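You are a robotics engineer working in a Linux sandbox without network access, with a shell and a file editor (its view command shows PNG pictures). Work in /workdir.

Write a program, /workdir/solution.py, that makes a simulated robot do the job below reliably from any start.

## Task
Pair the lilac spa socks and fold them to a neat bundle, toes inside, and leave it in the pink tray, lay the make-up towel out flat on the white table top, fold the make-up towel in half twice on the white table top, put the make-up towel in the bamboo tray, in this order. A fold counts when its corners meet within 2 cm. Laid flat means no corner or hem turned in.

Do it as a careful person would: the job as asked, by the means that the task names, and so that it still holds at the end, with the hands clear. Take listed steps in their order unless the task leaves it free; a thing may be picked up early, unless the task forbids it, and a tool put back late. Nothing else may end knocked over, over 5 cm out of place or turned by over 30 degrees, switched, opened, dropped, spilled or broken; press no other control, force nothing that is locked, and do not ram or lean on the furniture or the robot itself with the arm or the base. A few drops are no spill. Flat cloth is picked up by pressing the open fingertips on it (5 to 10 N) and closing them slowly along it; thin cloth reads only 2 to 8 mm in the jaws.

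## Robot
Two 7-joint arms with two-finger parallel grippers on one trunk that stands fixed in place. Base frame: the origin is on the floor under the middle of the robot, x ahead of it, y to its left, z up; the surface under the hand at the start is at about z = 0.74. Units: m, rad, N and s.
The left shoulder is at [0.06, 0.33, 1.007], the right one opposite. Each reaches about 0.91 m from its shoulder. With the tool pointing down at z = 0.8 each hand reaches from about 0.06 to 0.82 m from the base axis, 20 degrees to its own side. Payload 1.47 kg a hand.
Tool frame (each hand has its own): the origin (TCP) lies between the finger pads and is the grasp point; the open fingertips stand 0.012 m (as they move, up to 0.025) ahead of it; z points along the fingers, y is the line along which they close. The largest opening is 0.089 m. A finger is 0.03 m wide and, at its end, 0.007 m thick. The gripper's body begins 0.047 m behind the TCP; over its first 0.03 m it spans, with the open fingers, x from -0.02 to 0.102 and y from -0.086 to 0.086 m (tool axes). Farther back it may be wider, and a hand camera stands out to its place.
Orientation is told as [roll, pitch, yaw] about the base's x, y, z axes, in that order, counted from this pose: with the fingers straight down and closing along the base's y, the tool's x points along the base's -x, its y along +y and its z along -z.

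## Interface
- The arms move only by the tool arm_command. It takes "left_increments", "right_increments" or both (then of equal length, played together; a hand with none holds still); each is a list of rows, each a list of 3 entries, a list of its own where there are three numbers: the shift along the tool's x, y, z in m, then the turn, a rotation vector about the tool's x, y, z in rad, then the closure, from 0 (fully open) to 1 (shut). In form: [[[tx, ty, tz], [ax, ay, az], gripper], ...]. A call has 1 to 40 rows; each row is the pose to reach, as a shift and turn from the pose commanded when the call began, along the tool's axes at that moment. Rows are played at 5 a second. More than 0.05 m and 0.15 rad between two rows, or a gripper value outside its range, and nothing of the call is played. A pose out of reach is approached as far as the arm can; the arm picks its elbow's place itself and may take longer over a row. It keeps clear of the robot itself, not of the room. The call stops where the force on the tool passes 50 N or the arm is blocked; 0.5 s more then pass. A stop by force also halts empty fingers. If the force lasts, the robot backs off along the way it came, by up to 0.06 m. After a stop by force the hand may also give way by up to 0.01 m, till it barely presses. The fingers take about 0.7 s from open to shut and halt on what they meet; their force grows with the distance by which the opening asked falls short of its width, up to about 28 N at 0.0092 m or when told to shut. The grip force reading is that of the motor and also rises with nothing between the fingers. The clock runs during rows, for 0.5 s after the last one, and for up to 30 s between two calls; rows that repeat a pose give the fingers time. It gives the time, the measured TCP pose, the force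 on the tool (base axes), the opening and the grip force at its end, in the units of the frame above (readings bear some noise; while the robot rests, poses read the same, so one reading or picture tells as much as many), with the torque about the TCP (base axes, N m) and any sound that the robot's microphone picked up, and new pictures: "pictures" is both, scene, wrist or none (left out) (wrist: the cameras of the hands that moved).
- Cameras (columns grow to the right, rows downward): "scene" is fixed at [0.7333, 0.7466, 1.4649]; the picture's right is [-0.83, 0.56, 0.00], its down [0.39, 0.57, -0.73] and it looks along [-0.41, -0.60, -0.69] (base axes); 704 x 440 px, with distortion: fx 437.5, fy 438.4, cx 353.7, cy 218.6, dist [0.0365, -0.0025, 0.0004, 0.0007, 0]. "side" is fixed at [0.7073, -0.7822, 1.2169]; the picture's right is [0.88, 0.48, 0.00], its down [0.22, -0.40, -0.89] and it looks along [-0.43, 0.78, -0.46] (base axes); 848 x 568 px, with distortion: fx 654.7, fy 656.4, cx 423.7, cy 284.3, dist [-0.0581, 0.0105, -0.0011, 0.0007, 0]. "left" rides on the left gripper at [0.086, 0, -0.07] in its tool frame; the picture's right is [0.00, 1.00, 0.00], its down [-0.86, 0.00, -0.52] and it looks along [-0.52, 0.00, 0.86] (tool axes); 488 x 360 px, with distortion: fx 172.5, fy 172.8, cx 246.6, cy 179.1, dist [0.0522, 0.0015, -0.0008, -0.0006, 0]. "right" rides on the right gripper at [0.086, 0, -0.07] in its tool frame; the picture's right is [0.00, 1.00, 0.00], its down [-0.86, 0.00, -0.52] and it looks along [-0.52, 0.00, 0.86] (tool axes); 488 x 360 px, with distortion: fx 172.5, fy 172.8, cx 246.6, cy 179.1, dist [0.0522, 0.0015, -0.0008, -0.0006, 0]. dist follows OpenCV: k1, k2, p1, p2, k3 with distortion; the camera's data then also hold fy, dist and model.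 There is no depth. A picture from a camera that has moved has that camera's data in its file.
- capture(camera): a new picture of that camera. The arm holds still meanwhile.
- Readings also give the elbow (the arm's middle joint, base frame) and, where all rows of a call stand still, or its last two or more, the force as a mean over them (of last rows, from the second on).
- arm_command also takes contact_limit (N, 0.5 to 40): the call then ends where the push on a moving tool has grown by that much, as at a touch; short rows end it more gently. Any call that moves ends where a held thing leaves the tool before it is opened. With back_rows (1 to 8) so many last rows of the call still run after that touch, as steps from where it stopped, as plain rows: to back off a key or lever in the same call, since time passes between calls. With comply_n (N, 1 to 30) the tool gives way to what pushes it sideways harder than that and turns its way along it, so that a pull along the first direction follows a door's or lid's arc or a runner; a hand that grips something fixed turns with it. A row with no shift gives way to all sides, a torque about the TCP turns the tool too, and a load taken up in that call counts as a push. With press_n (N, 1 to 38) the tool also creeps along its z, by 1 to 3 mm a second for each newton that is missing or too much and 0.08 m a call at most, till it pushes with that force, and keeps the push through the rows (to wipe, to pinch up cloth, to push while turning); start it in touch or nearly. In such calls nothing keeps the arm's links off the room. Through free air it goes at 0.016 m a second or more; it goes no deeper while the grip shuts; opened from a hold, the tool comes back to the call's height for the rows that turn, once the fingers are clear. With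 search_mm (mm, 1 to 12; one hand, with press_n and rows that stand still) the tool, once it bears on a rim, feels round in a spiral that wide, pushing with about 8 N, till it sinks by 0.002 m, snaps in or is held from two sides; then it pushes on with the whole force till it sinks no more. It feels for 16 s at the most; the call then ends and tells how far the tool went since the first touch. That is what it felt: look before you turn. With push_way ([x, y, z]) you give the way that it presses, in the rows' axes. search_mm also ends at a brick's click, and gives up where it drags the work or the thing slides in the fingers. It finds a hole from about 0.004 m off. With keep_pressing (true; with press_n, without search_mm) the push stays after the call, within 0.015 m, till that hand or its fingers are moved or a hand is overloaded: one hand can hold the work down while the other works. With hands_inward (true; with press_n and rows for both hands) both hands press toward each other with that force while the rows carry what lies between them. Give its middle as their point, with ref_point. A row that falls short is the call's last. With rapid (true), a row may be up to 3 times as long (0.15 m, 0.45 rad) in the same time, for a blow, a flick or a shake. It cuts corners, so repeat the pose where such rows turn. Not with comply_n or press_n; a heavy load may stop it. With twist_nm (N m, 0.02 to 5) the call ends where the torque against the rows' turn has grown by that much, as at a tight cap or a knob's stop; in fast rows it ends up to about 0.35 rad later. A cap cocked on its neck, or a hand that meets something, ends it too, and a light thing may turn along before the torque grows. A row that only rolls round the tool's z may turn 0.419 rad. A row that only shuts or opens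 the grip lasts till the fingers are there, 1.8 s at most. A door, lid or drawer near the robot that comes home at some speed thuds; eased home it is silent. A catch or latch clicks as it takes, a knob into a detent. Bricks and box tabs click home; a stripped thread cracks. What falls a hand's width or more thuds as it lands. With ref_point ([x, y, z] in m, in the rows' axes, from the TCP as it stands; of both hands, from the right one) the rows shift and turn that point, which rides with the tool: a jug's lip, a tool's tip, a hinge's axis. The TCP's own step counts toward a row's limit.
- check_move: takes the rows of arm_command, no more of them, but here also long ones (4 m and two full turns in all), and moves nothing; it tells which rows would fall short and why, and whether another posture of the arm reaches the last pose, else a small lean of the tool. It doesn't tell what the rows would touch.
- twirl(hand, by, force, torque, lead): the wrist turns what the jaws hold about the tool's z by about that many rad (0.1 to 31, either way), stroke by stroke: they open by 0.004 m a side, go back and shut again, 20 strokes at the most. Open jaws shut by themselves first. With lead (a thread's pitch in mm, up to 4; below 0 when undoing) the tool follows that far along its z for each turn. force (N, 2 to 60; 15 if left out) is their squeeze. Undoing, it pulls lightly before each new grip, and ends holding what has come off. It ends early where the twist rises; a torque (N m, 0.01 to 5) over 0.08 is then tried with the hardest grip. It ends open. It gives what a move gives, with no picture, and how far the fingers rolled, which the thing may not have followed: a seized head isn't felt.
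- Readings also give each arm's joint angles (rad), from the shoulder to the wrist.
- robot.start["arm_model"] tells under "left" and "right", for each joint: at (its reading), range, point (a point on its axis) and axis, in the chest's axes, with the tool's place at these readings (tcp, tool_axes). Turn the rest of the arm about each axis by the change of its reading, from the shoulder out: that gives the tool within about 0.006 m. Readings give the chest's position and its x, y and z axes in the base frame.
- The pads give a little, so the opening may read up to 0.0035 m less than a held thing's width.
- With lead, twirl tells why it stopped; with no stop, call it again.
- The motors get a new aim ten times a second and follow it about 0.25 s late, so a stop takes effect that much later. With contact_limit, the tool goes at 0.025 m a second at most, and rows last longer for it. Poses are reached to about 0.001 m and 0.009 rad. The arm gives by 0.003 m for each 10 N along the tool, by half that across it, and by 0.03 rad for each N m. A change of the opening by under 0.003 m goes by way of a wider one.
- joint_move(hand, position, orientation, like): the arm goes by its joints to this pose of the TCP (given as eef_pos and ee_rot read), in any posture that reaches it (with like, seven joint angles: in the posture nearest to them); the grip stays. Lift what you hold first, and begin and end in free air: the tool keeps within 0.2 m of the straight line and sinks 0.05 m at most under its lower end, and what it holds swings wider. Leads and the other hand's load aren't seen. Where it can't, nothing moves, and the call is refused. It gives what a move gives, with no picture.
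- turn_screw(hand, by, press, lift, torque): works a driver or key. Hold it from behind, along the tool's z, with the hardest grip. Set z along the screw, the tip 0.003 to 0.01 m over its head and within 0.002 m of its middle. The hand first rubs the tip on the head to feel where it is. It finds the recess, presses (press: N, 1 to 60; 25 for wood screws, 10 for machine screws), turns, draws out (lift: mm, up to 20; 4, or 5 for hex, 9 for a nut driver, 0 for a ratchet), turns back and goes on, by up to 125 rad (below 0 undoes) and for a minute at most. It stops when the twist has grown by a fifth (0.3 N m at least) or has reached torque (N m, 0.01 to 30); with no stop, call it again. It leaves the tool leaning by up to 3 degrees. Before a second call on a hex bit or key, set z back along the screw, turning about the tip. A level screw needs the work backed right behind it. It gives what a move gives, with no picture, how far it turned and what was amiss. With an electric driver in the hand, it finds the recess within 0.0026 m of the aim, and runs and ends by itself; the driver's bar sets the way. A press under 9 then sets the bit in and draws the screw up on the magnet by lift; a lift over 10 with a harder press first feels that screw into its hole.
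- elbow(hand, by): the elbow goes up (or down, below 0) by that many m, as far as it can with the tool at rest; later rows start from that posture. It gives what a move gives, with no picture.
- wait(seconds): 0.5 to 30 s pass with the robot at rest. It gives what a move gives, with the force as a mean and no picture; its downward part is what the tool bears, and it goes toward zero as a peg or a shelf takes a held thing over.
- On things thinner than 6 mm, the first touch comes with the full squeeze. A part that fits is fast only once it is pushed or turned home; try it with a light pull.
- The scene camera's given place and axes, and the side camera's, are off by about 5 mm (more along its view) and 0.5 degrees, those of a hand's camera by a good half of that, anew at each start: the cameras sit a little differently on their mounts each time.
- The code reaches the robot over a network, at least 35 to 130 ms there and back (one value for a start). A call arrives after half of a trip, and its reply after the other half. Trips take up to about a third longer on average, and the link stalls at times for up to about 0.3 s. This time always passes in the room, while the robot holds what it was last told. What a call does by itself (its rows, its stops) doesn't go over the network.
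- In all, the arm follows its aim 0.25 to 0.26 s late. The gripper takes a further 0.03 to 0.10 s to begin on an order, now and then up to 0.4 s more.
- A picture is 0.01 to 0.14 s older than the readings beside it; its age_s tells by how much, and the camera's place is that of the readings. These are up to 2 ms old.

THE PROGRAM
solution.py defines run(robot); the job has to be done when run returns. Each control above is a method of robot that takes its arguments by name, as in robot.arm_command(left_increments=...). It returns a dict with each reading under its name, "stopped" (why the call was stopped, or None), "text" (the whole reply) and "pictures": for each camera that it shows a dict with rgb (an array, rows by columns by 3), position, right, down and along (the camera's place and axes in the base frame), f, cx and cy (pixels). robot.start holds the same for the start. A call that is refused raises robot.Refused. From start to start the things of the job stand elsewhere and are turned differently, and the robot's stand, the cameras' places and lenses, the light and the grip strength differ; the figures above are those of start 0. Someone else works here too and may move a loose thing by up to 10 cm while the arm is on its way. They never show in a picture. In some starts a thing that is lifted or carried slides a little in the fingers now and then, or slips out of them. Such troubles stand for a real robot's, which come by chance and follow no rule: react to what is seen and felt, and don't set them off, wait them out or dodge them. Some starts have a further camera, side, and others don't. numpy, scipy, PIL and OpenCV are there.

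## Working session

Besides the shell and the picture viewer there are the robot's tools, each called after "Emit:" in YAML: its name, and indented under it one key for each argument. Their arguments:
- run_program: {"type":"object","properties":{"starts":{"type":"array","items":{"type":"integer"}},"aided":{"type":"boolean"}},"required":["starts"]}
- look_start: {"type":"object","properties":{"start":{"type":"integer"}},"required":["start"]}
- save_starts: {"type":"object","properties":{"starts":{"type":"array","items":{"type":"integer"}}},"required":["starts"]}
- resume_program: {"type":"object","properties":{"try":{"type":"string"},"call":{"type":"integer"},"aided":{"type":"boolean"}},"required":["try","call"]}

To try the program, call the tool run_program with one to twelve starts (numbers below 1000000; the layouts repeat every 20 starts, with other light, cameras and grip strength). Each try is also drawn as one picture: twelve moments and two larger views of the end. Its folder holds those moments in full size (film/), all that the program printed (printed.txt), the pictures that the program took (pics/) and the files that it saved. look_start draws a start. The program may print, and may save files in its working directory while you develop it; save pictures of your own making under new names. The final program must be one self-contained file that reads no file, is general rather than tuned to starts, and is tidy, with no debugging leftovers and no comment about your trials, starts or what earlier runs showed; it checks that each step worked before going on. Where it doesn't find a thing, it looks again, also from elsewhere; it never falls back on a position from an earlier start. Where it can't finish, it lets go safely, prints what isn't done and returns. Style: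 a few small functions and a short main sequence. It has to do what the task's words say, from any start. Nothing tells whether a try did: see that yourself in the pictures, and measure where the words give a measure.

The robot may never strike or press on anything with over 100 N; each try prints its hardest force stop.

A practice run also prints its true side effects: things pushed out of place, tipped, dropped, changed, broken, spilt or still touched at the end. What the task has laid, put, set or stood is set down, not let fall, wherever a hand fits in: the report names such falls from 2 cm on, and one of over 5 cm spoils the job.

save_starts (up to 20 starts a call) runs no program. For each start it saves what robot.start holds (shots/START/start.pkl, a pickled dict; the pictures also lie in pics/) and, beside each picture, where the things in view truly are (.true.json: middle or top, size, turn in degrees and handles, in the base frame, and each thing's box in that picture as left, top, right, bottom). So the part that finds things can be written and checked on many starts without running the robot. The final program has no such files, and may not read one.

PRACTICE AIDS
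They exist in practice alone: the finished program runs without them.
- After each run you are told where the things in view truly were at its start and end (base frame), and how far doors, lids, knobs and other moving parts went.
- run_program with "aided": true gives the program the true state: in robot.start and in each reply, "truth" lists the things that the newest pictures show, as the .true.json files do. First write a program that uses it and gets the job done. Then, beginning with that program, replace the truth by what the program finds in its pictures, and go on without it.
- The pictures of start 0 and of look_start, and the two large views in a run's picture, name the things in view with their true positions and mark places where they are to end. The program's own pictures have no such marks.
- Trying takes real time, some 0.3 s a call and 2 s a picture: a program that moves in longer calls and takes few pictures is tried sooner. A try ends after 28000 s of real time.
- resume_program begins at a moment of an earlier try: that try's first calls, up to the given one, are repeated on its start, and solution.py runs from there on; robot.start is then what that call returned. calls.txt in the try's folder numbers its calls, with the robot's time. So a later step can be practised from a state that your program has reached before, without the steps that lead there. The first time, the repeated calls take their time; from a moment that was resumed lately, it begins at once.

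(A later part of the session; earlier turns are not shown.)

```bash
cd /workdir; cat src/a_head.py src/b_geo.py src/e_arms.py; cat dev/dbg.py
```

```text
"""Pairs, folds and stows the spa socks, then spreads, folds and stows the make-up towel."""
import contextlib
import itertools
import math
import re

import cv2
import numpy as np
from scipy import ndimage, optimize, spatial
from scipy.spatial.transform import Rotation

HANDS = ("left", "right")
OTHER = {"left": "right", "right": "left"}
SIGN = {"left": 1, "right": -1}
SHOULDER = {"left": np.array([0.06, 0.33]), "right": np.array([0.06, -0.33])}
SHOULDER_Z = 1.007
DOWN = np.diag([-1.0, 1.0, -1.0])
X, Y = np.eye(2)
TABLE, NEAR_EDGE = 0.74, 0.21
OPEN = 0.089
FINGERTIP = 0.025

TOWEL = np.array([0.45, 0.29])
TRAYS = {"pink": (0.215, 0.195), "bamboo": (0.305, 0.225)}
TRAY_RIM, TRAY_FLOOR = 0.035, 0.006
ROUNDS = 12


class Mishap(Exception):
    """A step didn't go as planned, so the cloth has to be let go of and looked at afresh."""


# ---------------------------------------------------------------- geometry

def unit(v):
    return np.asarray(v, float) / max(np.linalg.norm(v), 1e-9)


def way(angle):
    return np.array([math.cos(angle), math.sin(angle)])


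def heading(v):
    return math.atan2(v[1], v[0])


def across(v):
    """The vector turned a quarter turn to its left."""
    return np.array([-v[1], v[0]])


def turned(points, angle):
    return np.asarray(points) @ np.array([way(angle), across(way(angle))])


def wrap(angle):
    return (angle + math.pi) % math.tau - math.pi


def gap(a, b):
    return float(np.linalg.norm(np.asarray(a) - b))


def at(point, height):
    """The place that high above a table point."""
    return np.array([point[0], point[1], TABLE + height])


def hand_axes(yaw, lean=(0.0, 0.0)):
    """Tool axes with the fingers down at that yaw, then leant so that they point towards lean (rad)."""
    tip = Rotation.from_rotvec([lean[1], -lean[0], 0.0])
    return (tip * Rotation.from_euler("z", yaw)).as_matrix() @ DOWN


def box(length, width):
    """Corners of a rectangle round the origin, with its length along x."""
    return np.array([(1, 1), (-1, 1), (-1, -1), (1, -1)]) * (length / 2, width / 2)


def rim_points(polygon, step=0.002):
    """Evenly spaced points round a polygon."""
    closed = np.vstack([polygon, polygon[:1]])
    run = np.r_[0, np.cumsum(np.linalg.norm(np.diff(closed, axis=0), axis=1))]
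    return np.column_stack([np.interp(np.arange(0, run[-1], step), run, column) for column in closed.T])


# ---------------------------------------------------------------- moving

class Pose:
    """Where a hand is to be: the place of its shut fingertips, its yaw (counted on without wrapping), its lean and
    its opening. None keeps what it has."""

    def __init__(self, place=None, yaw=None, lean=None, opening=None):
        self.parts = place, yaw, lean, opening

    def after(self, before):
        """This pose as one vector, filled in from the one before."""
        kept = before[:3], before[3], before[4:6], before[6]
        return np.hstack([old if new is None else new for old, new in zip(kept, self.parts)])


def in_reach(hand, state):
    """The state with a lean that keeps the wrist bent near the shoulder and the arm long enough far from it."""
    state = state.copy()
    out, lean = unit(state[:2] - SHOULDER[hand]), state[4:6]
    most = (0.1 + 2.5 * (state[2] - TABLE) + 1.5 * max(gap(state[:2], SHOULDER[hand]) - 0.45, 0)
            + 0.6 * abs(lean @ across(out)))
    lean -= max(lean @ out - most, 0) * out
    while lean @ out < 1.1:
        along = hand_axes(0.0, lean)[:, 2]
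        wrist = state[:3] - 0.275 * along - 0.076 * unit([*out, 0] - (out @ along[:2]) * along)
        if gap(wrist, [*SHOULDER[hand], SHOULDER_Z]) < 0.637:
            break
        lean += 0.02 * out
    return state


def overreach(hand, point):
    """By how much a table point is too far away for upright fingers."""
    return max(gap(point, SHOULDER[hand]) - 0.69, 0.0)


def middle_yaw(hand, point):
    """The yaw at which the wrist is in the middle of its range over a point."""
    return heading(point[:2] - SHOULDER[hand]) + SIGN[hand] * math.pi


class Arms:
    """The robot's controls in base-frame terms."""

    def __init__(self, robot):
        self.robot, self.reply, self.doubted = robot, robot.start, False
        self.opening = {hand: self.width(hand) * (self.width(hand) > 0.02) for hand in HANDS}
        self.yaw = {hand: middle_yaw(hand, self.place(hand)) + SIGN[hand] * self.joints(hand)[6] for hand in HANDS}

    def axes(self, hand):
        return Rotation.from_euler("xyz", self.reply[hand + "_ee_rot"]).as_matrix() @ DOWN

    def place(self, hand):
        return self.reply[hand + "_eef_pos"] + FINGERTIP * self.axes(hand)[:, 2]

    def joints(self, hand):
        return self.reply[hand + "_joint angles"]

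    def width(self, hand):
        return self.reply[hand + "_width"]

    def holds(self, hand):
        return self.opening[hand] < 0.002 and self.width(hand) > 0.001

    def state(self, hand):
        axes = self.axes(hand)
        lean = unit(axes[:2, 2]) * math.acos(np.clip(-axes[2, 2], -1, 1))
        level = hand_axes(0.0, -lean) @ DOWN @ axes
        self.yaw[hand] += wrap(heading(-level[:2, 0]) - self.yaw[hand])
        return np.hstack([self.place(hand), self.yaw[hand], lean, self.opening[hand]])

    def row(self, hand, state):
        now, then = self.axes(hand), hand_axes(state[3], state[4:6])
        shift = state[:3] - FINGERTIP * then[:, 2] - self.reply[hand + "_eef_pos"]
        return [(now.T @ shift).tolist(), Rotation.from_matrix(now.T @ then).as_rotvec().tolist(),
                float(np.clip(1 - state[6] / OPEN, 0, 1))]

    def tracks(self, paths, speed):
        """Row by row states along the hands' paths, which are passed in step."""
        tracks = {hand: [self.state(hand)] for hand in paths}
        for poses in zip(*paths.values()):
            ends = {hand: (tracks[hand][-1], in_reach(hand, pose.after(tracks[hand][-1])))
                    for hand, pose in zip(paths, poses)}
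            count = max(max(gap(a[:3], b[:3]) / (speed / 5), (abs(b[3] - a[3]) + gap(a[4:6], b[4:6])) / 0.135, 1)
                        for a, b in ends.values())
            for hand, (a, b) in ends.items():
                tracks[hand] += list(np.linspace(a, b, math.ceil(count) + 1)[1:])
        return {hand: np.array(track[1:]) for hand, track in tracks.items()}

    def move(self, paths, speed=0.21, **options):
        """Follows a list of poses for each hand named, to their end or to the touch that was asked for."""
        tracks = self.tracks(paths, speed)
        while all(len(track) for track in tracks.values()):
            count = min(40, *(1 + np.sum(np.cumsum(np.abs(np.diff(track[:, 3:6], axis=0)).sum(1)) < 2.7)
                              for track in tracks.values()))
            holding = [hand for hand, track in tracks.items() if self.holds(hand) and track[:count, 6].max() < 0.002]
            self.reply = self.robot.arm_command(**options, **{
                hand + "_increments": [self.row(hand, state) for state in track[:count]]
                for hand, track in tracks.items()})
            stop = self.reply["stopped"] or ("out of reach" if "out of reach" in self.reply["text"] else "")
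            stop = stop if all(self.holds(hand) for hand in holding) else "the cloth slipped from the fingers"
            if "as was asked" in stop:
                return
            if stop and "left the tool" not in stop:
                self.opening = {hand: self.width(hand) * (self.width(hand) > 0.02) for hand in HANDS}
                raise Mishap(stop)
            count = int(re.search(r"row (\d+)", stop)[1]) if stop else count
            for hand, track in tracks.items():
                self.yaw[hand], self.opening[hand] = track[count - 1, [3, 6]]
            tracks = self.tracks({hand: [Pose(*np.split(state, [3, 4, 6])) for state in track[count:]]
                                  for hand, track in tracks.items()}, 0.24)

    def unwind(self, hand):
        """Brings an empty arm whose elbow or wrist has swung round back to its usual posture."""
        joints = self.joints(hand)
        if abs(joints[2]) > 0.45 or abs(joints[4]) > 2.4 or joints[5] < 0:
            place = at((0.43, 0.25 * SIGN[hand]), 0.44)
            self.reply = self.robot.joint_move(hand=hand, position=place.tolist(), orientation=[0, 0, math.pi],
                                               like=[0.2, -0.3, 0, 1.8, 0, 1.6, 0.2])
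            self.yaw[hand] = SIGN[hand] * math.pi

    def picture(self, camera):
        return self.robot.capture(camera=camera)["pictures"][camera]




import os, traceback
START = int(os.getcwd().split("start")[-1]) if "_start" in os.getcwd() else 0
_log = open("log.txt", "w")
def dbg(*a, **k):
    print(*a, file=_log, flush=True)

def shots(arms, hands):
    for cam in [*hands, "side" if "side" in arms.robot.start["pictures"] else "scene"]:
        arms.robot.capture(camera=cam)

CAP = 2200
class SystemExit_(BaseException): pass
class Spy:
    def __init__(self, robot):
        self._r = robot; self.start = robot.start; self.Refused = robot.Refused; self.n = 0; self.p = 0; import time; self.t0 = time.time()
    def __getattr__(self, name):
        f = getattr(self._r, name)
        def call(**kw):
            import time as _t
            t0=_t.time()
            if t0 - self.t0 > CAP: raise SystemExit_()
            r = f(**kw); self.n += 1
            if name == "capture":
                self.p += 1
                dbg(f"  #{self.n} capture {kw['camera']} pic {self.p}", *([(t['name'][:4], t.get('centre'), t.get('corners'), t.get('top_z'), t.get('yaw')) for t in r.get('truth', []) if 'centre' in t and ('sock' in t['name'] or 'towel' in t['name'] or 'tray' in t['name'])]))
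            elif name == "check_move":
                dbg(f"  #{self.n} check_move", r["text"][:300].replace("\n"," | "))
            else:
                hs = [h for h in HANDS if h + "_increments" in kw] or HANDS
                o = {k: v for k, v in kw.items() if not k.endswith("_increments")}
                n = len(kw.get(hs[0] + "_increments", []))
                extra=[l for l in r["text"].split("\n") if not l.startswith(("stops so far","left_","right_","time:","chest","left joints","right joints"))]
                dbg(f"  #{self.n} [{r['time']:.1f}|{_t.time()-t0:.0f}] {name[:3]} {n} {o or ''}", *[f"{h[0].upper()} p={r[h+'_eef_pos']} r={r[h+'_ee_rot']} q={np.round(r[h+'_joint angles'],1).tolist()} F={r[h+'_force']} w={r[h+'_width']} g={r[h+'_gripper_force']}" for h in hs], *extra, flush=True)
            return r
        return call
```

```bash
cd /workdir; cat src/g_socks.py; cat dev/mock.py; cat dev/t_mock.py; cat dev/ed.py
```

```text
# ---------------------------------------------------------------- the socks

SOCK_AREA = 0.034
SOCK_PLACE = np.array([0.5, 0.0])
SOCK_DROP = 0.127
FLAP = 0.135


def ends_for_hands(sock, target):
    """Which hand takes which end of a sock to bring it to the target."""
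    return zip(HANDS, ("cuff", "toe") if (sock.chord + target.chord)[1] > 0 else ("toe", "cuff"))


def draw_out(arms, hand, taken, onward):
    """Lays a sock that hangs by one end along the table in a roomy place, with that end pointing onward."""
    room = free_spot(taken, box(0.2, 0.47), SOCK_PLACE)[1]
    yaw = math.pi * round((arms.state(hand)[3] + middle_yaw(hand, room)) / math.tau)
    arms.move({hand: [Pose(at(arms.place(hand), 0.41), None, (0, 0)), Pose(at(room, 0.42), yaw)]})
    drape(arms, {hand: room + 0.155 * onward}, -onward, 0.32)
    let_go(arms, {hand: 0.025 * onward})


def pull_out(arms, mask, taken, tip, outward, onward):
    """Peels a sock up by one end and lays it out elsewhere."""
    hand = "left" if tip[1] + 0.1 * onward[1] > 0 else "right"
    nip = Nip(hand, tip, -outward, 0.034, 0.005)
    take(arms, [nip], "sock", mask)
    arms.move({hand: [Pose(at(tip - 0.1 * outward, 0.14)), Pose(at(tip - 0.17 * outward, 0.3))]})
    draw_out(arms, hand, taken, onward)


def side_of(sock, name):
    """The way along the table in which that end of the sock points."""
    return Y * np.sign(sock.end(name)[1][1])


def grip_place(mask, clear, sock, name):
    """How far from one end the hollow side can be pinched, and its edge there."""
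    def worth(inset):
        edge = sock.hollow_edge(name, inset)
        cloth = sample(mask, edge - np.outer(np.arange(0.006, 0.06, 0.004), sock.hollow)).mean()
        return min(sample(clear, edge + 0.015 * sock.hollow)[0], 0.025) + 0.05 * min(cloth, 0.6)

    inset = max((0.015, 0.03, 0.045, 0.06), key=worth)
    own = mask & (clearance(paint(sock.shape)) < 0.008)
    return inset, edge_of(own, sock.hollow_edge(name, inset), sock.hollow, 0.006)


def carry_sock(arms, mask, taken, sock, target, other):
    """Lifts a sock by both ends of its hollow side and lays it, turned over if need be, in the target's place. If
    one end slips, the other hand lays the sock out."""
    taken, turn = taken | paint(other.shape), wrap(heading(target.chord) - heading(sock.chord))
    names, nips, ends = dict(ends_for_hands(sock, target)), [], {}
    for hand, name in names.items():
        inset, edge = grip_place(mask, clearance(taken), sock, name)
        ends[hand] = target.hollow_edge(name, inset) - 0.027 * target.hollow
        nips.append(Nip(hand, edge, -sock.hollow, 0.03, 0.004, turn, ends[hand]))
    take(arms, nips, "sock", mask)
    try:
        arms.move({nip.hand: [Pose(at(nip.point + 0.005 * nip.inward, 0.035)),
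                              Pose(at(nip.point + 0.06 * nip.inward, 0.185)),
                              Pose(at(ends[nip.hand] - 0.1 * target.hollow, 0.19), nip.yaw + turn, (0, 0))]
                   for nip in nips}, 0.15)
        drape(arms, ends, -target.hollow, SOCK_DROP, 0.003 * (target is other))
    except Mishap:
        empty, hand = sorted(HANDS, key=arms.holds)
        if arms.holds(empty) or not arms.holds(hand) or arms.place(hand)[2] < TABLE + 0.04:
            raise
        arms.move({empty: [Pose(arms.place(empty) + [0, 0, 0.1], opening=OPEN), parked(empty)]})
        return draw_out(arms, hand, taken, side_of(other, names[hand]))
    return let_go(arms, {hand: 0.025 * target.hollow for hand in HANDS})


def same_way(sock, other):
    """Whether the hands can take one sock onto the other without crossing."""
    side = np.sign((sock.chord + other.chord)[1])
    return min(side * sock.chord[1], side * other.chord[1]) > -0.25


def set_out(arms, mask, taken, socks):
    """Lays one of the socks in a roomy place; one that points the wrong way is turned halfway round."""
    options = []
    for sock, other in (socks, socks[::-1]):
        chords = [Y * np.sign((sock.chord + other.chord)[1])] if same_way(sock, other) else [X, -X]
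        for chord, side in itertools.product(chords, (1, -1)):
            shape = sock_at(np.zeros(2), chord, side).shape
            cost, spot = free_spot(taken | paint(other.shape), shape + 0.12 * np.outer(shape @ chord, chord), SOCK_PLACE)
            target = sock_at(spot, chord, side)
            cost += sum(overreach(hand, target.hollow_edge(name, 0.015)) for hand, name in ends_for_hands(target, other))
            options.append((cost + max(0.88 - sock.flatness(mask), 0), sock, target, other))
    cost, sock, target, other = min(options, key=lambda option: option[0])
    dbg("SETOUT", round(float(cost), 3), sock.centre.round(3), target.centre.round(3), target.chord.round(1), target.side)
    carry_sock(arms, mask, taken, sock, target, other)


def part_socks(arms, table, mask, socks):
    """Takes the upper of two socks off the lower by its freer end and lays it out the same way; gives the lower."""
    upper = upper_sock(table, socks)
    lower = socks[socks[0] is upper]
    off_lower = clearance(paint(lower.shape))
    name = max(("cuff", "toe"), key=lambda name: min(sample(off_lower, upper.end(name)[0])[0], 0.05))
    pull_out(arms, mask, table.taken(but=mask) | paint(lower.shape), *upper.end(name), side_of(lower, name))
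    return lower


def bring_together(arms, table, mask, socks, fussy):
    """One step towards socks that lie on each other in a place with room to fold them. Gives a sock whose way
    both now share, if they do."""
    taken = table.taken(but=mask)

    def cramp(sock):
        room = sample(clearance(taken), [sock.cuff, sock.toe]).min()
        dbg("BASE?", sock.centre.round(3), round(float(room), 3), round(sock.flatness(mask), 2))
        return (max(0.06 - room, 0) / 0.03 + (abs(sock.centre[0] - SOCK_PLACE[0]) / 0.19) ** 3 + abs(sock.chord[0]) ** 4
                + max(0.88 - sock.flatness(mask), 0) / 0.05)

    base, sock = sorted(socks, key=cramp)
    if area(paint(base.shape) & paint(sock.shape)) > 0.004:
        return part_socks(arms, table, mask, socks)
    if same_way(sock, base) and (cramp(base) < 1 or not fussy):
        carry_sock(arms, mask, taken, sock, base, base)
        return base
    set_out(arms, mask, taken, socks)
    return base if sock.chord @ base.chord > 0.3 else None


def untangle(arms, table, mask, onward):
    """Draws the more crumpled sock out by one tip. What trails is a true end, to be taken the next time."""
    part = min(blobs(mask, 0.002), key=lambda part: fit_socks(part, table.seen, 1)[1])
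    heap = Patch(part, onward)
    tip = heap.farthest(heap.axis)
    outward = unit(tip - GRID[part & (np.linalg.norm(GRID - tip, axis=2) < 0.06)].mean(0))
    pull_out(arms, mask, table.taken(but=part), tip, outward, onward)


def fold_end(arms, mask, outward, turn, under):
    """Folds the end of the paired socks that points that way onto their middle."""
    edge, outward = limb_end(mask, outward)
    crease = edge - FLAP * outward
    goal = crease + (FLAP - 0.008) * turned(-outward, turn)
    hand = "left" if 2 * edge[1] + goal[1] > 0 else "right"
    fold(arms, [Nip(hand, edge, -outward, 0.034, 0.009, turn, goal)], [crease], [goal], "sock", mask, under)
    let_go(arms, {hand: 0.039 * unit(goal - crease)})


def sock_job(arms):
    """Pairs, folds and stows the socks; each round does the step that their present shape calls for."""
    pair, folds = None, 0
    for tries in range(ROUNDS):
        try:
            table, mask = find_cloth(arms, "sock")
            patch, (one, one_fit) = Patch(mask), fit_socks(mask, table.seen, 1, pair)
            dbg("LOOK", arms.robot.n, folds, round(area(mask), 4), round(patch.length, 3), round(patch.width, 3), round(one_fit, 3), [(s.ankle.round(3).tolist(), s.side, round(math.degrees(heading(s.chord)))) for s in one])
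            if one_fit > 0.8:
                pair, folds = one[0], 1
                fold_end(arms, mask, pair.foot, 0.44 * pair.side, under=0.01)
            elif folds >= 1 and area(mask) < 0.95 * SOCK_AREA and 0.2 < patch.length < 0.33:
                folds = 2
                fold_end(arms, mask, pair.leg, -0.54 * pair.side, under=0.02)
            elif folds == 2 and area(mask) < 0.7 * SOCK_AREA and patch.length <= 0.2:
                inward = across(patch.axis) * -np.sign(across(patch.axis) @ pair.hollow)
                if stow(arms, "sock", "pink", mask, (inward, 0.022, 0.068), lambda bundle: bundle.length < 0.22):
                    return True
            else:
                folds = 0
                two, two_fit = fit_socks(mask, table.seen, 2, pair)
                dbg("TWO", round(two_fit, 3), [(s.ankle.round(3).tolist(), s.side, round(math.degrees(heading(s.chord))), round(s.flatness(mask), 2)) for s in two])
                if two_fit > 0.7 and min(sock.flatness(mask) for sock in two) > 0.65:
                    pair = bring_together(arms, table, mask, two, fussy=tries < 4)
                else:
                    pair = untangle(arms, table, mask, Y * (-1) ** tries)
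        except Mishap as mishap:
            dbg("MISHAP", mishap)
            put_down(arms)
    return False


exec(open('/workdir/dev/lib.py').read())
import kin
def dbg(*a): print('   ',*a)
COL={'sock':(150,125,185),'towel':(50,120,120),'pink':(205,140,150),'bamboo':(200,150,80)}
class Mock:
    class Refused(Exception): pass
    def __init__(s,k=0,ik=False):
        s.start=pickle.load(open(f'/workdir/shots/{k}/start.pkl','rb')); s.n=0; s.t=0; s.ik=ik; s.w=0.008; s.t0=time.time()
        s.r={k:v for k,v in s.start.items() if k!='pictures'}; s.polys=[]
        s.q={h:np.array(s.r[h+'_joint angles']) for h in HANDS}
    def R(s,h): return Rotation.from_euler('xyz',s.r[h+'_ee_rot']).as_matrix()@DOWN
    def arm_command(s,**kw):
        s.r=dict(s.r); s.n+=1
        for h in HANDS:
            rows=kw.get(h+'_increments')
            if not rows: continue
            assert len(rows)<=40
            R,p=s.R(h),np.array(s.r[h+'_eef_pos']); a,b=np.zeros(3),Rotation.identity()
            for t,w,g in rows:
                w=Rotation.from_rotvec(w)
                assert gap(t,a)<0.05 and (w*b.inv()).magnitude()<0.15,(gap(t,a),(w*b.inv()).magnitude())
                a,b=np.array(t),w
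                if s.ik:
                    q,e=kin.ik(h,p+R@a,R@b.as_matrix(),np.clip(s.q[h],*(np.array(kin.M[h]['range']).T+[[1e-4],[-1e-4]]))); s.q[h]=q
                    if e>0.003 or q[5]<0.1: print('   IK',s.n,h,(p+R@a).round(2),round(e,3),q.round(1))
            s.r[h+'_eef_pos']=p+R@a; s.r[h+'_ee_rot']=Rotation.from_matrix(R@b.as_matrix()@DOWN).as_euler('xyz')
            if 'press_n' in kw: s.r[h+'_eef_pos'][2]=min(s.r[h+'_eef_pos'][2],0.765)
            s.r[h+'_width']=max(OPEN*(1-g),s.w); s.r[h+'_gripper_force']=20; s.r[h+'_force']=np.array([0,0,kw.get('press_n',0)]); n=len(rows)
        s.t+=n/5+0.6; s.r.update(stopped=None,text='')
        return s.r
    def joint_move(s,hand,position,orientation,like):
        s.r=dict(s.r); s.r[hand+'_eef_pos']=np.array(position); s.r[hand+'_ee_rot']=np.array(orientation); s.r[hand+'_joint angles']=np.array(like); s.q[hand]=np.array(like); return s.r
    def capture(s,camera):
        p=dict(s.start['pictures'][camera]); R=s.R(camera)
        p.update(position=s.r[camera+'_eef_pos']+R@[0.086,0,-0.07],right=R@[0,1,0],down=R@unit([-0.86,0,-0.52]),along=R@unit([-0.52,0,0.86]),dist=np.zeros(5))
        v,u=np.mgrid[:360,:488]; d=p['along']+((u-p['cx'])/p['f'])[...,None]*p['right']+((v-p['cy'])/p['fy'])[...,None]*p['down']
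        P=p['position']+d*((TABLE+0.004-p['position'][2])/np.minimum(d[...,2],-1e-3))[...,None]
        rgb=np.full((360,488,3),(200,190,180),'u1')
        for c,poly in s.polys: rgb[sample(paint(poly),P.reshape(-1,3)).reshape(360,488)>0.5]=COL[c]
        p['rgb']=rgb; return {'pictures':{camera:p}}
def trays(k):
    out=[]
    for t in {t['name']:t for f in glob.glob(f'/workdir/shots/{k}/pics/*.true.json') for t in json.load(open(f))['things']}.values():
        if 'tray' in t['name']:
            c='pink' if 'pink' in t['name'] else 'bamboo'; out.append((c,(t.get('centre') or t['top'])[:2]+turned(box(*TRAYS[c]),math.radians(t['yaw']))))
    return out
exec(open('/workdir/dev/mock.py').read())
CAP=4000
class SystemExit_(Exception): pass
exec(open('/workdir/dev/var.py').read())
def setup(polys,k=0):
    m=Mock(k,len(sys.argv)>1); m.polys=trays(k)+polys; A=Arms(m); A.k=A.j=1; return (m,A)+find_cloth(A,polys[0][0])
for ang in (1.5,1.65):
    tw=np.array([0.5,-0.14])+turned(box(0.45,0.29),ang)
    m,A,T,mask=setup([('towel',tw)]); p=Patch(mask)
    print(lies_flat(mask))
    fold_hanging(A,mask,T.taken(but=mask),sight(A,p)); print(m.t, A.place('left'), A.place('right'),A.yaw)
for c,a in (((0.495,-0.03),1.5),((0.52,-0.06),1.65),((0.47,0.0),1.6)):
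    print('--',c)
    m,A,T,mask=setup([('towel',np.array(c)+turned(box(0.228,0.305),a))])
    fold_over(A,mask,sight(A,Patch(mask,X))); print(m.t, A.place('left'), A.place('right'), A.yaw, m.q)
for k in (0,3,2,14):
    print('--',k)
    m,A,T,mask=setup([('towel',np.array([0.42,-0.03])+turned(box(0.225,0.15),1.55))],k); A.j=k
    real=lay_in_tray
    def lay_in_tray(arms,tray,*a,real=real):
        r=real(arms,tray,*a); m.polys=trays(k)+[('towel',tray.centre+turned(box(0.225,0.15),heading(tray.axis)))]; return r
    patch=Patch(mask); print(dev_good(A,patch))
    print(stow(A,'towel','bamboo',mask,(-across(patch.axis),0.012,0.07),lambda pack: corners_apart(A,pack,TRAY_FLOOR)<1), m.capture('left')['pictures']['left']['position'])
    lay_in_tray=real
    print(m.t)
def sub(f,a,b):
    f='/workdir/src/'+f if '/' not in f else f
    s=open(f).read(); assert s.count(a)==1,(f,a,s.count(a)); open(f,'w').write(s.replace(a,b))
def cut(f,a,b,new):
    f='/workdir/src/'+f if '/' not in f else f
    s=open(f).read(); i=s.index(a); j=s.index(b,i+1) if b else len(s); open(f,'w').write(s[:i]+new+s[j:])
```

```bash
cd /workdir; cat src/c_see.py; cat src/d_sock_see.py
```

```text
# ---------------------------------------------------------------- seeing

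CELL = 0.002
ORIGIN = np.array([0.10, -0.80])
GRID = ORIGIN + CELL * np.dstack(np.mgrid[:470, :850])
# Hue (degrees), its tolerance and the least strength, in log(R/G) and log(B/G) against the white table.
COLOURS = {"sock": (66, 24, 0.14), "towel": (173, 15, 0.2), "pink": (6, 22, 0.12), "bamboo": (-62, 25, 0.32),
           "wood": (-62, 25, 0.17), "any": (0, 181, 0.16)}


def project(pic, points):
    """Pixel columns and rows of base-frame points; far outside the picture for what is behind it."""
    v = points - pic["position"]
    depth = np.maximum(v @ pic["along"], 1e-3)
    x, y = v @ pic["right"] / depth, v @ pic["down"] / depth
    k1, k2, p1, p2, k3 = pic.get("dist", np.zeros(5))
    r2 = np.minimum(x * x + y * y, 4.0)
    gain = 1 + r2 * (k1 + r2 * (k2 + r2 * k3))
    u = pic["f"] * (x * gain + 2 * p1 * x * y + p2 * (r2 + 2 * x * x)) + pic["cx"]
    w = pic.get("fy", pic["f"]) * (y * gain + p1 * (r2 + 2 * y * y) + 2 * p2 * x * y) + pic["cy"]
    return np.float32(np.where(r2 < 4.0, u, -99)), np.float32(w)


def gripper_pixels(rgb):
    """What the hand's own body and black fingers hide in its camera's picture."""
    rgb = cv2.GaussianBlur(rgb, (0, 0), 1.2).astype(int)
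    rows = rgb.shape[0]
    black = (rgb.max(2) < 70) & (np.ptp(rgb, axis=2) < 8 + 0.15 * rgb.max(2))
    black[:int(0.52 * rows)] = False
    black[int(0.885 * rows):] = True
    labels, _ = ndimage.label(ndimage.binary_opening(black, iterations=2))
    return ndimage.binary_dilation(labels == labels[-4, rgb.shape[1] // 2], iterations=4)


class View:
    """A hand camera's picture, read off at a two-dimensional array of places."""

    def __init__(self, pic, places):
        rgb = cv2.GaussianBlur(pic["rgb"].astype("f4"), (0, 0), 0.6)
        clear = ~gripper_pixels(pic["rgb"])
        chroma = np.log((rgb[..., [0, 2]] + 4) / (rgb[..., [1]] + 4))
        white = clear & (rgb.min(2) > 60) & (rgb.max(2) < 250) & (np.abs(chroma - [0.06, -0.06]).max(2) < 0.14)
        chroma -= np.median(chroma[white], 0) if white.sum() > 200 else [0.06, -0.06]
        layers = np.dstack([chroma, rgb.mean(2), clear]).astype("f4")
        red, blue, self.light, clear = cv2.split(cv2.remap(layers, *project(pic, places), cv2.INTER_LINEAR))
        self.seen = clear > 0.99
        self.hue, self.strength = np.degrees(np.arctan2(blue, red)), np.hypot(red, blue)

    def shows(self, colour):
        hue, tolerance, strength = COLOURS[colour]
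        return self.seen & (np.abs((self.hue - hue + 180) % 360 - 180) < tolerance) & (self.strength > strength)


class Table:
    """Pictures laid onto level planes over the table, as maps of square cells."""

    def __init__(self, pics, heights=(0.004,)):
        self.views = [View(pic, np.dstack([GRID, np.full(GRID.shape[:2], TABLE + height)]))
                      for pic in pics for height in heights]
        self.seen = np.any([view.seen for view in self.views], 0)

    def mask(self, colour):
        """Where all views that show the place agree on that colour."""
        agreed = np.all([view.shows(colour) | ~view.seen for view in self.views], 0)
        return ndimage.binary_opening(agreed & self.seen, np.ones((2, 2)))

    def cloth(self, colour, tray=False):
        """The parts of the table, short of the wall, or of a tray that cloth of this colour covers."""
        parts = blobs(self.mask(colour) & ((GRID[..., 0] < 0.9) | tray), 0.002)
        return ndimage.binary_fill_holes(np.any(parts, 0)) if parts else np.zeros_like(self.seen)

    def taken(self, but):
        """Where the table isn't bare, apart from the cloth that is about to be moved."""
        dark = np.any([view.seen & (view.light < 0.45 * np.median(view.light[view.seen])) for view in self.views], 0)
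        things = (self.mask("any") & (clearance(but) > 0.006)) | (dark & (clearance(but) > 0.03))
        return ndimage.binary_opening(things, iterations=3) | ~self.seen

    def line_contrast(self, points, normals):
        """How strongly a thin shadow, as under the edge of an upper layer, follows these points."""
        contrasts = []
        for view in self.views:
            shade = np.log(view.light + 1)
            ridges = np.maximum(cv2.GaussianBlur(shade, (0, 0), 2.5) - shade, 0)
            seen = sample(clearance(~view.seen), points) > 0.02
            across_line = [sample(ridges, points + offset * normals) for offset in np.arange(-0.012, 0.013, 0.002)]
            contrasts += [np.median(np.max(across_line, 0)[seen])] if seen.sum() > 10 else []
        return np.mean(contrasts) if contrasts else 0.0


def cells(points):
    """Map rows and columns of table points."""
    return (np.asarray(points)[..., :2] - ORIGIN) / CELL


def sample(image, points):
    """Values of a map at table points."""
    return ndimage.map_coordinates(image.astype("f4"), cells(np.atleast_2d(points)).T, order=1, mode="nearest")


def paint(*polygons):
    """A map that is true inside the polygons."""
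    image = np.zeros(GRID.shape[:2], np.uint8)
    for polygon in polygons:
        cv2.fillPoly(image, [np.round(cells(polygon)[:, ::-1] * 16).astype(np.int32)], 1, shift=4)
    return image > 0


def area(mask):
    return mask.sum() * CELL ** 2


def clearance(mask):
    """A map of the distance to the nearest true cell."""
    return cv2.distanceTransform((~mask).astype(np.uint8), cv2.DIST_L2, 5) * CELL


def blobs(mask, least):
    """Connected parts of a map with at least that area, the largest first."""
    count, labels, stats, _ = cv2.connectedComponentsWithStats(mask.astype(np.uint8))
    order = 1 + np.argsort(-stats[1:count, cv2.CC_STAT_AREA])
    return [labels == i for i in order if stats[i, cv2.CC_STAT_AREA] * CELL ** 2 >= least]


def outline(mask):
    """Evenly spaced table points round the largest part of a map."""
    contours, _ = cv2.findContours(mask.astype(np.uint8), cv2.RETR_EXTERNAL, cv2.CHAIN_APPROX_NONE)
    points = ORIGIN + CELL * max(contours, key=cv2.contourArea)[:, 0, ::-1]
    return rim_points(ndimage.gaussian_filter1d(points, 1.0, axis=0, mode="wrap"), CELL)


def covering(values, polygon, coarse):
    """For every coarse-th cell, the mean of a map under the polygon when its origin is laid there."""
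    small = cv2.blur(values.astype("f4"), (coarse, coarse))[::coarse, ::coarse]
    corners = polygon[:, ::-1] / (coarse * CELL)
    half = int(np.abs(corners).max()) + 2
    stamp = np.zeros((2 * half + 1, 2 * half + 1), "f4")
    cv2.fillPoly(stamp, [np.round((corners + half) * 16).astype(np.int32)], 1, shift=4)
    return cv2.filter2D(small, -1, stamp / stamp.sum(), borderType=cv2.BORDER_REPLICATE)


def free_spot(taken, polygon, wanted):
    """How well the polygon can keep clear of things near the wanted place (lower is better), and where."""
    points = GRID[::3, ::3]
    cost = covering(cv2.GaussianBlur(taken.astype("f4"), (0, 0), 8), polygon, 3)
    cost += (((points - wanted) * [1.5, 0.5]) ** 2).sum(2)
    return cost.min(), points[np.unravel_index(cost.argmin(), cost.shape)]


class Corner:
    """A corner of an outline: its point, the way into the cloth, its angle and how much of its point is missing."""

    def __init__(self, rim, index):
        sides = [rim.take(index + way_round * np.arange(6, 22), 0, mode="wrap") for way_round in (1, -1)]
        starts = [side.mean(0) for side in sides]
        ways = [unit(side[8:].mean(0) - side[:8].mean(0)) for side in sides]
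        steps = np.linalg.lstsq(np.column_stack([ways[0], -ways[1]]), starts[1] - starts[0], rcond=None)[0]
        self.point, self.inward = rim[index], unit(ways[0] + ways[1])
        self.angle = math.degrees(math.acos(np.clip(ways[0] @ ways[1], -1, 1)))
        self.missing = np.linalg.norm(rim - starts[0] - steps[0] * ways[0], axis=1).min()
        self.flaw = abs(self.angle - 90) / 15 + self.missing / 0.008


def corners(mask):
    """The corners that stand out of the largest part of a map."""
    rim = outline(mask)
    before, after = np.roll(rim, 15, 0) - rim, np.roll(rim, -15, 0) - rim
    cosine = (before * after).sum(1) / np.linalg.norm(before, axis=1) / np.linalg.norm(after, axis=1)
    peaks = np.nonzero((cosine == ndimage.maximum_filter1d(cosine, 25, mode="wrap")) & (cosine > -0.7))[0]
    found = [Corner(rim, index) for index in peaks]
    return [corner for corner in found if sample(mask, corner.point + 0.012 * corner.inward)[0] > 0.5]


class Patch:
    """The smallest rectangle round the largest part of a map; its long axis points to the given side."""

    def __init__(self, mask, side=Y):
        self.rim = outline(mask)
        centre, size, degrees = cv2.minAreaRect(self.rim.astype("f4"))
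        self.centre, self.length, self.width = np.array(centre), max(size), min(size)
        self.axis = way(math.radians(degrees + 90 * (size[1] > size[0])))
        self.axis *= 1 if self.axis @ side >= 0 else -1
        self.filled = area(mask) / (self.length * self.width)

    def farthest(self, outward):
        """The point of the outline that lies farthest that way."""
        return self.rim[np.argmax(self.rim @ outward)]

    def measures(self, length, width, less, more):
        """Whether the cloth fills a rectangle of that size, give or take so much."""
        excess = np.array([self.length - length, self.width - width])
        return self.filled > 0.86 and np.all(excess > -less) and np.all(excess < more)


def edge_of(mask, middle, outward, width=0.03):
    """Where the cloth ends on a strip that runs outward from a point within it."""
    offsets = GRID[mask] - middle
    along = (offsets @ outward)[np.abs(offsets @ across(outward)) < width / 2]
    if not len(along):
        raise Mishap("the cloth isn't where it was expected")
    return middle + (along.max() + CELL / 2) * outward


def limb_end(mask, outward):
    """The middle of the end of a strip that points about that way, and the way in which it truly points."""
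    points = GRID[mask]
    back = (points @ outward).max() - points @ outward
    near, far = (points[np.abs(back - distance) < 0.012].mean(0) for distance in (0.04, 0.1))
    return edge_of(mask, near, unit(near - far)), unit(near - far)


def find_tray(pic, colour, last=None):
    """Middle and long axis of the tray of that colour in a picture, or None. Those of the last sighting stand unless
    the picture shows them to be wrong."""
    table = Table([pic], (TRAY_RIM - 0.003, 0.012))
    mask = table.mask(colour)
    hidden = np.any([view.shows("sock") | view.shows("towel") | ~view.seen for view in table.views], 0)
    hidden = ndimage.binary_dilation(hidden, iterations=3) | (GRID[..., 0] < NEAR_EDGE) | (table.mask("wood") & ~mask)
    evidence = np.where(hidden, 0.0, 2.0 * mask - 1)
    length, width = TRAYS[colour]
    if last:
        bare = (evidence < 0) & paint(last[0] + turned(box(length - 0.02, width - 0.02), heading(last[1])))
        dbg("BARE", round(area(bare), 4))
        if area(bare) < 0.003:
            return last

    def best_at(angle, coarse):
        inside, around = (covering(evidence, turned(box(length + rim, width + rim), angle), coarse)
                          * (length + rim) * (width + rim) for rim in (0, 0.04))
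        score = (2 * inside - around) / (length * width)
        index = np.unravel_index(score.argmax(), score.shape)
        return score[index], angle, GRID[::coarse, ::coarse][index]

    def best_of(angles, coarse):
        return max((best_at(angle, coarse) for angle in angles), key=lambda fit: fit[0])

    rough = best_of(np.radians(np.arange(0, 180, 6)), 4)[1]
    score, angle, centre = best_of(rough + np.radians(np.arange(-4.5, 5, 1.5)), 2)
    dbg("TRAY", colour, round(float(score), 2), centre.round(3), round(math.degrees(angle)))
    found = score > 0.3 and gap(centre, last[0]) < 0.13 if last else score > 0.6
    return (centre, way(angle)) if found else last


# A sock lying flat: the origin is at the ankle, the leg runs along x and the foot bends towards +y.
SOCK = np.array([(202, -38), (150, -41), (75, -43), (10, -40), (-10, -35), (-24, -28), (-42, -11), (-62, 14),
                 (-132, 123), (-124, 172), (-107, 183), (-61, 169), (4, 72), (18, 59), (52, 45), (140, 43),
                 (203, 38)]) / 1000
LEG, FOOT, KNEE = 0.203, 0.212, math.radians(123.6)


class Sock:
    """A flat sock: its ankle, the headings of its leg and foot, and the side to which the foot bends."""

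    def __init__(self, pose, side):
        self.pose, self.side = np.array(pose, float), side
        self.ankle, self.leg, self.foot = self.pose[:2], way(pose[2]), way(pose[3])
        self.cuff, self.toe = self.ankle + LEG * self.leg, self.ankle + FOOT * self.foot
        shape = SOCK * [1, side]
        in_foot = np.clip(0.5 + SOCK @ unit(way(KNEE) - way(0)) / 0.08, 0, 1)[:, None]
        self.shape = (self.ankle + (1 - in_foot) * turned(shape, pose[2])
                      + in_foot * turned(shape, pose[3] - side * KNEE))
        self.chord = unit(self.cuff - self.toe)
        self.hollow = side * across(self.chord)
        self.centre = self.ankle + 0.045 * self.hollow

    def flatness(self, mask):
        """The share of its shape that the cloth covers."""
        return mask[paint(self.shape)].mean()

    def end_for_end(self):
        """The sock in the same place with its cuff and toe exchanged."""
        return Sock(self.pose[[0, 1, 3, 2]], -self.side)

    def end(self, name):
        """The tip of the "cuff" or the "toe" and the way in which it points."""
        return (self.cuff, self.leg) if name == "cuff" else (self.toe, self.foot)

    def hollow_edge(self, name, inset):
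        """The point of the hollow side that lies so far from an end."""
        tip, outward = self.end(name)
        sideways = across(outward) * np.sign(across(outward) @ self.hollow)
        return tip - (inset + 0.02 * (name == "toe")) * outward + 0.04 * sideways


def sock_at(centre, chord, side):
    """The sock with that middle and that way from its toe to its cuff."""
    leg = heading(chord) + side * 0.504
    return Sock([*centre - 0.045 * side * across(chord), leg, leg + side * KNEE], side)


def sock_guesses(mask):
    """Poses in which most of a sock's shape lies within the mask."""
    low = np.array([rows.min(), columns.min()])
    coarse = cv2.resize(mask[low[0]:rows.max() + 3, low[1]:columns.max() + 3].astype("f4"), None, fx=1 / 3, fy=1 / 3,
                        interpolation=cv2.INTER_AREA)
    coarse = np.pad(coarse, 4)
    guesses = []
    for side, angle in itertools.product((1, -1), np.radians(np.arange(0, 360, 4))):
        stamp = np.zeros((81, 81), "f4")
        corners = turned(SOCK * [1, side], angle)[:, ::-1] / (3 * CELL) + 40
        cv2.fillPoly(stamp, [np.round(corners * 16).astype(np.int32)], 1, shift=4)
        score = cv2.filter2D(coarse, -1, stamp / stamp.sum(), borderType=cv2.BORDER_CONSTANT)
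        for peak in np.argwhere((score == ndimage.maximum_filter(score, 7)) & (score > 0.4)):
            ankle = ORIGIN + CELL * (low + 3 * (peak - 4) + 1)
            guesses.append((score[tuple(peak)], Sock([*ankle, angle, angle + side * KNEE], side)))
    return [sock for _, sock in sorted(guesses, key=lambda guess: -guess[0])[:200]]


def refined(socks, edge):
    """The socks shifted and bent to follow the points of an outline, and what is left of the misfit."""
    first, scale = np.concatenate([sock.pose for sock in socks]), np.tile([0.01, 0.01, 0.07, 0.07], len(socks))

    def socks_at(step):
        return [Sock(pose, sock.side) for pose, sock in zip((first + scale * (step - 10)).reshape(-1, 4), socks)]

    def misfit(step):
        rims = np.vstack([rim_points(sock.shape, 0.001) for sock in socks_at(step)])
        return spatial.cKDTree(rims).query(edge)[0]

    fit = optimize.least_squares(misfit, np.full(len(first), 10.0), bounds=(4, 16), loss="cauchy", f_scale=0.003,
                                 diff_step=0.01, max_nfev=25)
    return fit.cost, socks_at(fit.x)


def fit_socks(mask, seen, count, like=None):
    """The one or two socks that best explain the mask, and how well they do (0 to 1). If a sock is given, they are
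    known to point its way."""
    guesses = sock_guesses(mask)
    if len(guesses) < count:
        return [], 0.0
    thin = np.s_[::3, ::3]
    shapes = [np.packbits((paint(sock.shape) & seen)[thin]) for sock in guesses]
    target = np.packbits(mask[thin])
    best = min(itertools.combinations(range(len(guesses)), count),
               key=lambda pick: np.bitwise_count((shapes[pick[0]] | shapes[pick[-1]]) ^ target).sum())
    edge = GRID[mask & ~ndimage.binary_erosion(mask | ~seen)]
    readings = itertools.product(*[(guesses[i], guesses[i].end_for_end()) for i in best])
    fits = [refined(socks, edge) for socks in readings]
    dbg("COSTS", [round(1000 * float(fit[0]), 2) for fit in fits])
    socks = min(fits, key=lambda fit: fit[0] + sum(sock.chord @ like.chord < 0 for sock in fit[1] if like))[1]
    union = paint(*(sock.shape for sock in socks)) & seen
    return socks, (union & mask).sum() / (union | mask).sum()


def upper_sock(table, socks):
    """Of two socks that overlap, the one whose edge shows on the other."""
    def edge_contrast(sock, other):
        rim = rim_points(sock.shape)
        normals = np.array([across(unit(step)) for step in np.roll(rim, -2, 0) - np.roll(rim, 2, 0)])
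        on_other = sample(clearance(~paint(other.shape)), rim) > 0.008
        shades = [np.log(sample(view.light, (rim + offset * normals)[on_other]) + 1).reshape(-1)
                  for view in table.views for offset in np.arange(-0.008, 0.009, 0.002)]
        return np.ptp(np.mean(np.reshape(shades, (len(table.views), 9, -1)), 2), axis=1).sum() if on_other.any() else 0

    return max((socks, socks[::-1]), key=lambda order: edge_contrast(*order))[0]
```

```bash
cd /workdir; cp -r src old/src11; for d in runs/021_start*; do echo $d; grep -E "^(FOLD|SIGHT|SIDE|STEPS)" $d/log.txt | awk '{printf "   %s\n", $0}' | cut -c1-130; done; nproc; uptime
```

```text
runs/021_start200
   SIGHT [[0.4634, 0.3058, 0.9484], [0.4638, 0.3068, 0.9455]]
   FOLD 0.35
   SIGHT [[0.4642, 0.3051, 0.9613], [0.4672, 0.3061, 0.9529]]
   FOLD 0.27
   SIGHT [[0.3216, 0.2349, 0.9553], [0.3203, 0.2342, 0.962]]
   SIDE left 0.3052 0.0294
   SIDE right 0.3202 0.034
   STEPS [[0.008, 0.011], [0.3984, -0.0047], [0.3127, -0.0979], [0.998, -0.066], 0.0]
runs/021_start201
   SIGHT [[0.4545, 0.3026, 0.9493], [0.4564, 0.3041, 0.9423]]
   FOLD 0.27
   SIGHT [[0.3087, 0.2343, 0.9633], [0.3077, 0.2322, 0.9743]]
   SIDE left 0.2951 0.026
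   SIDE right 0.3049 0.0292
   STEPS [[0.021, 0.003], [0.4328, -0.0194], [0.3499, -0.1216], [0.999, -0.053], 0.0]
   SIGHT [[0.4541, 0.303, 0.95], [0.4555, 0.3028, 0.9482]]
   FOLD 0.35
   SIGHT [[0.3024, 0.2372, 0.9653], [0.3004, 0.2351, 0.9774]]
   SIDE left 0.293 0.026
   SIDE right 0.3011 0.0266
runs/021_start203
   SIGHT [[0.4507, 0.2982, 0.9644], [0.4523, 0.3015, 0.9554]]
   FOLD 0.35
   SIGHT [[0.4506, 0.2994, 0.9604], [0.4525, 0.3017, 0.9566]]
   FOLD 0.27
   SIGHT [[0.3075, 0.2326, 0.9586], [0.3077, 0.2335, 0.9541]]
   SIDE left 0.2896 0.026
   SIDE right 0.3038 0.0284
   STEPS [[0.012, 0.013], [0.4036, -0.0175], [0.3159, -0.1176], [0.996, -0.093], 0.0]
runs/021_start204
   SIGHT [[0.4542, 0.3006, 0.9396], [0.4581, 0.3011, 0.9318]]
   FOLD 0.27
   SIGHT [[0.3109, 0.236, 0.9551], [0.3095, 0.2342, 0.964]]
   SIDE left 0.2918 0.026
   SIDE right 0.3095 0.0325
   STEPS [[0.015, 0.013], [0.4219, -0.0261], [0.3307, -0.1279], [0.995, -0.1], 0.0]
   SIGHT [[0.4552, 0.3005, 0.9445], [0.4573, 0.3011, 0.9398]]
   FOLD 0.35
   SIGHT [[0.3058, 0.2301, 0.9723], [0.3057, 0.2289, 0.9736]]
   SIDE left 0.2941 0.026
   SIDE right 0.3016 0.027
   STEPS [[0.021, 0.0], [0.421, -0.009], [0.3421, -0.1113], [1.0, 0.0], 0.0]
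runs/021_start205
   SIGHT [[0.4535, 0.2965, 0.9632], [0.4559, 0.3011, 0.9512]]
   FOLD 0.35
   SIGHT [[0.3153, 0.2295, 0.9573], [0.3148, 0.2295, 0.965]]
   SIDE left 0.2956 0.026
   SIDE right 0.3132 0.034
   STEPS [[0.0, 0.006], [0.3781, -0.0451], [0.2706, -0.1176], [0.934, -0.357], 0.0]
runs/021_start207
   SIGHT [[0.456, 0.304, 0.9612], [0.4561, 0.3053, 0.9587]]
   FOLD 0.27
   SIGHT [[0.3057, 0.2385, 0.9744], [0.305, 0.236, 0.9769]]
   SIDE left 0.3002 0.026
   SIDE right 0.3014 0.0268
   STEPS [[0.018, 0.011], [0.4115, 0.0016], [0.3499, -0.1118], [0.996, 0.086], 0.0]
   SIGHT [[0.4571, 0.3023, 0.955], [0.4575, 0.3033, 0.9534]]
   FOLD 0.35
   SIGHT [[0.3097, 0.2373, 0.9639], [0.3098, 0.2364, 0.9692]]
   SIDE left 0.2967 0.026
   SIDE right 0.3092 0.0322
   STEPS [[0.01, 0.006], [0.4142, -0.0179], [0.3418, -0.131], [1.0, 0.011], 0.0]
runs/021_start208
   SIGHT [[0.4547, 0.3016, 0.9494], [0.4549, 0.301, 0.9476]]
   FOLD 0.35
   SIGHT [[0.3183, 0.2292, 0.9459], [0.318, 0.226, 0.9507]]
   SIDE left 0.2879 0.026
   SIDE right 0.3184 0.034
   STEPS [[0.022, 0.012], [0.4188, -0.0109], [0.3366, -0.1014], [0.998, -0.059], 0.0]
   SIGHT [[0.4541, 0.2965, 0.9589], [0.4543, 0.2984, 0.9522]]
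   FOLD 0.27
   SIGHT [[0.3016, 0.234, 0.9516], [0.3016, 0.233, 0.9525]]
   SIDE left 0.2817 0.026
   SIDE right 0.2994 0.0254
runs/021_start210
   SIGHT [[0.4484, 0.3007, 0.9382], [0.4492, 0.3008, 0.9398]]
   FOLD 0.27
   SIGHT [[0.3007, 0.2308, 0.9576], [0.3013, 0.2294, 0.961]]
   SIDE left 0.2879 0.026
   SIDE right 0.2995 0.0254
   SIGHT [[0.4481, 0.2998, 0.9354], [0.4469, 0.301, 0.9377]]
   FOLD 0.35
   SIGHT [[0.3006, 0.23, 0.9649], [0.3008, 0.2304, 0.9686]]
   SIDE left 0.2889 0.026
   SIDE right 0.2967 0.0235
   STEPS [[0.013, 0.002], [0.4119, -0.0124], [0.3207, -0.1113], [0.99, -0.141], 0.0]
runs/021_start211
   SIGHT [[0.448, 0.2943, 0.9608], [0.448, 0.2954, 0.9582]]
   FOLD 0.35
   SIGHT [[0.3013, 0.2311, 0.9661], [0.3008, 0.2293, 0.9748]]
   SIDE left 0.286 0.026
   SIDE right 0.2979 0.0243
   STEPS [[0.008, 0.006], [0.4182, -0.011], [0.3359, -0.1156], [0.996, -0.091], 0.0]
runs/021_start213
   SIGHT [[0.4552, 0.2992, 0.9554], [0.4522, 0.3026, 0.9527]]
   FOLD 0.27
   SIGHT [[0.3003, 0.2362, 0.9678], [0.3008, 0.2345, 0.9764]]
   SIDE left 0.2939 0.026
   SIDE right 0.2992 0.0253
   STEPS [[0.022, 0.002], [0.4121, -0.0018], [0.3299, -0.1056], [0.999, -0.05], 0.0]
   SIGHT [[0.4547, 0.2977, 0.9643], [0.4539, 0.2983, 0.9635]]
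   FOLD 0.35
runs/021_start216
   SIGHT [[0.4521, 0.2993, 0.9562], [0.4525, 0.3015, 0.9533]]
   FOLD 0.35
   SIGHT [[0.3045, 0.2355, 0.9562], [0.3023, 0.2339, 0.966]]
   SIDE left 0.2893 0.026
   SIDE right 0.3003 0.026
   STEPS [[0.01, 0.006], [0.4135, -0.0208], [0.3324, -0.1236], [0.999, -0.053], 0.0]
runs/021_start218
   SIGHT [[0.4668, 0.3033, 0.9553], [0.4662, 0.3033, 0.9561]]
   FOLD 0.27
   SIGHT [[0.3263, 0.2346, 0.9309], [0.3248, 0.2348, 0.9391]]
   SIDE left 0.2913 0.026
   SIDE right 0.3277 0.034
   STEPS [[0.021, 0.007], [0.4236, -0.0079], [0.3459, -0.1116], [1.0, -0.012], 0.0]
   SIGHT [[0.4602, 0.3062, 0.9351], [0.466, 0.3081, 0.9209]]
   FOLD 0.35
   SIGHT [[0.3119, 0.243, 0.9313], [0.31, 0.2421, 0.9362]]
   SIDE left 0.2903 0.026
   SIDE right 0.3114 0.0338
2
 12:46:04 up 49 min,  0 users,  load average: 0.02, 0.03, 0.03
```

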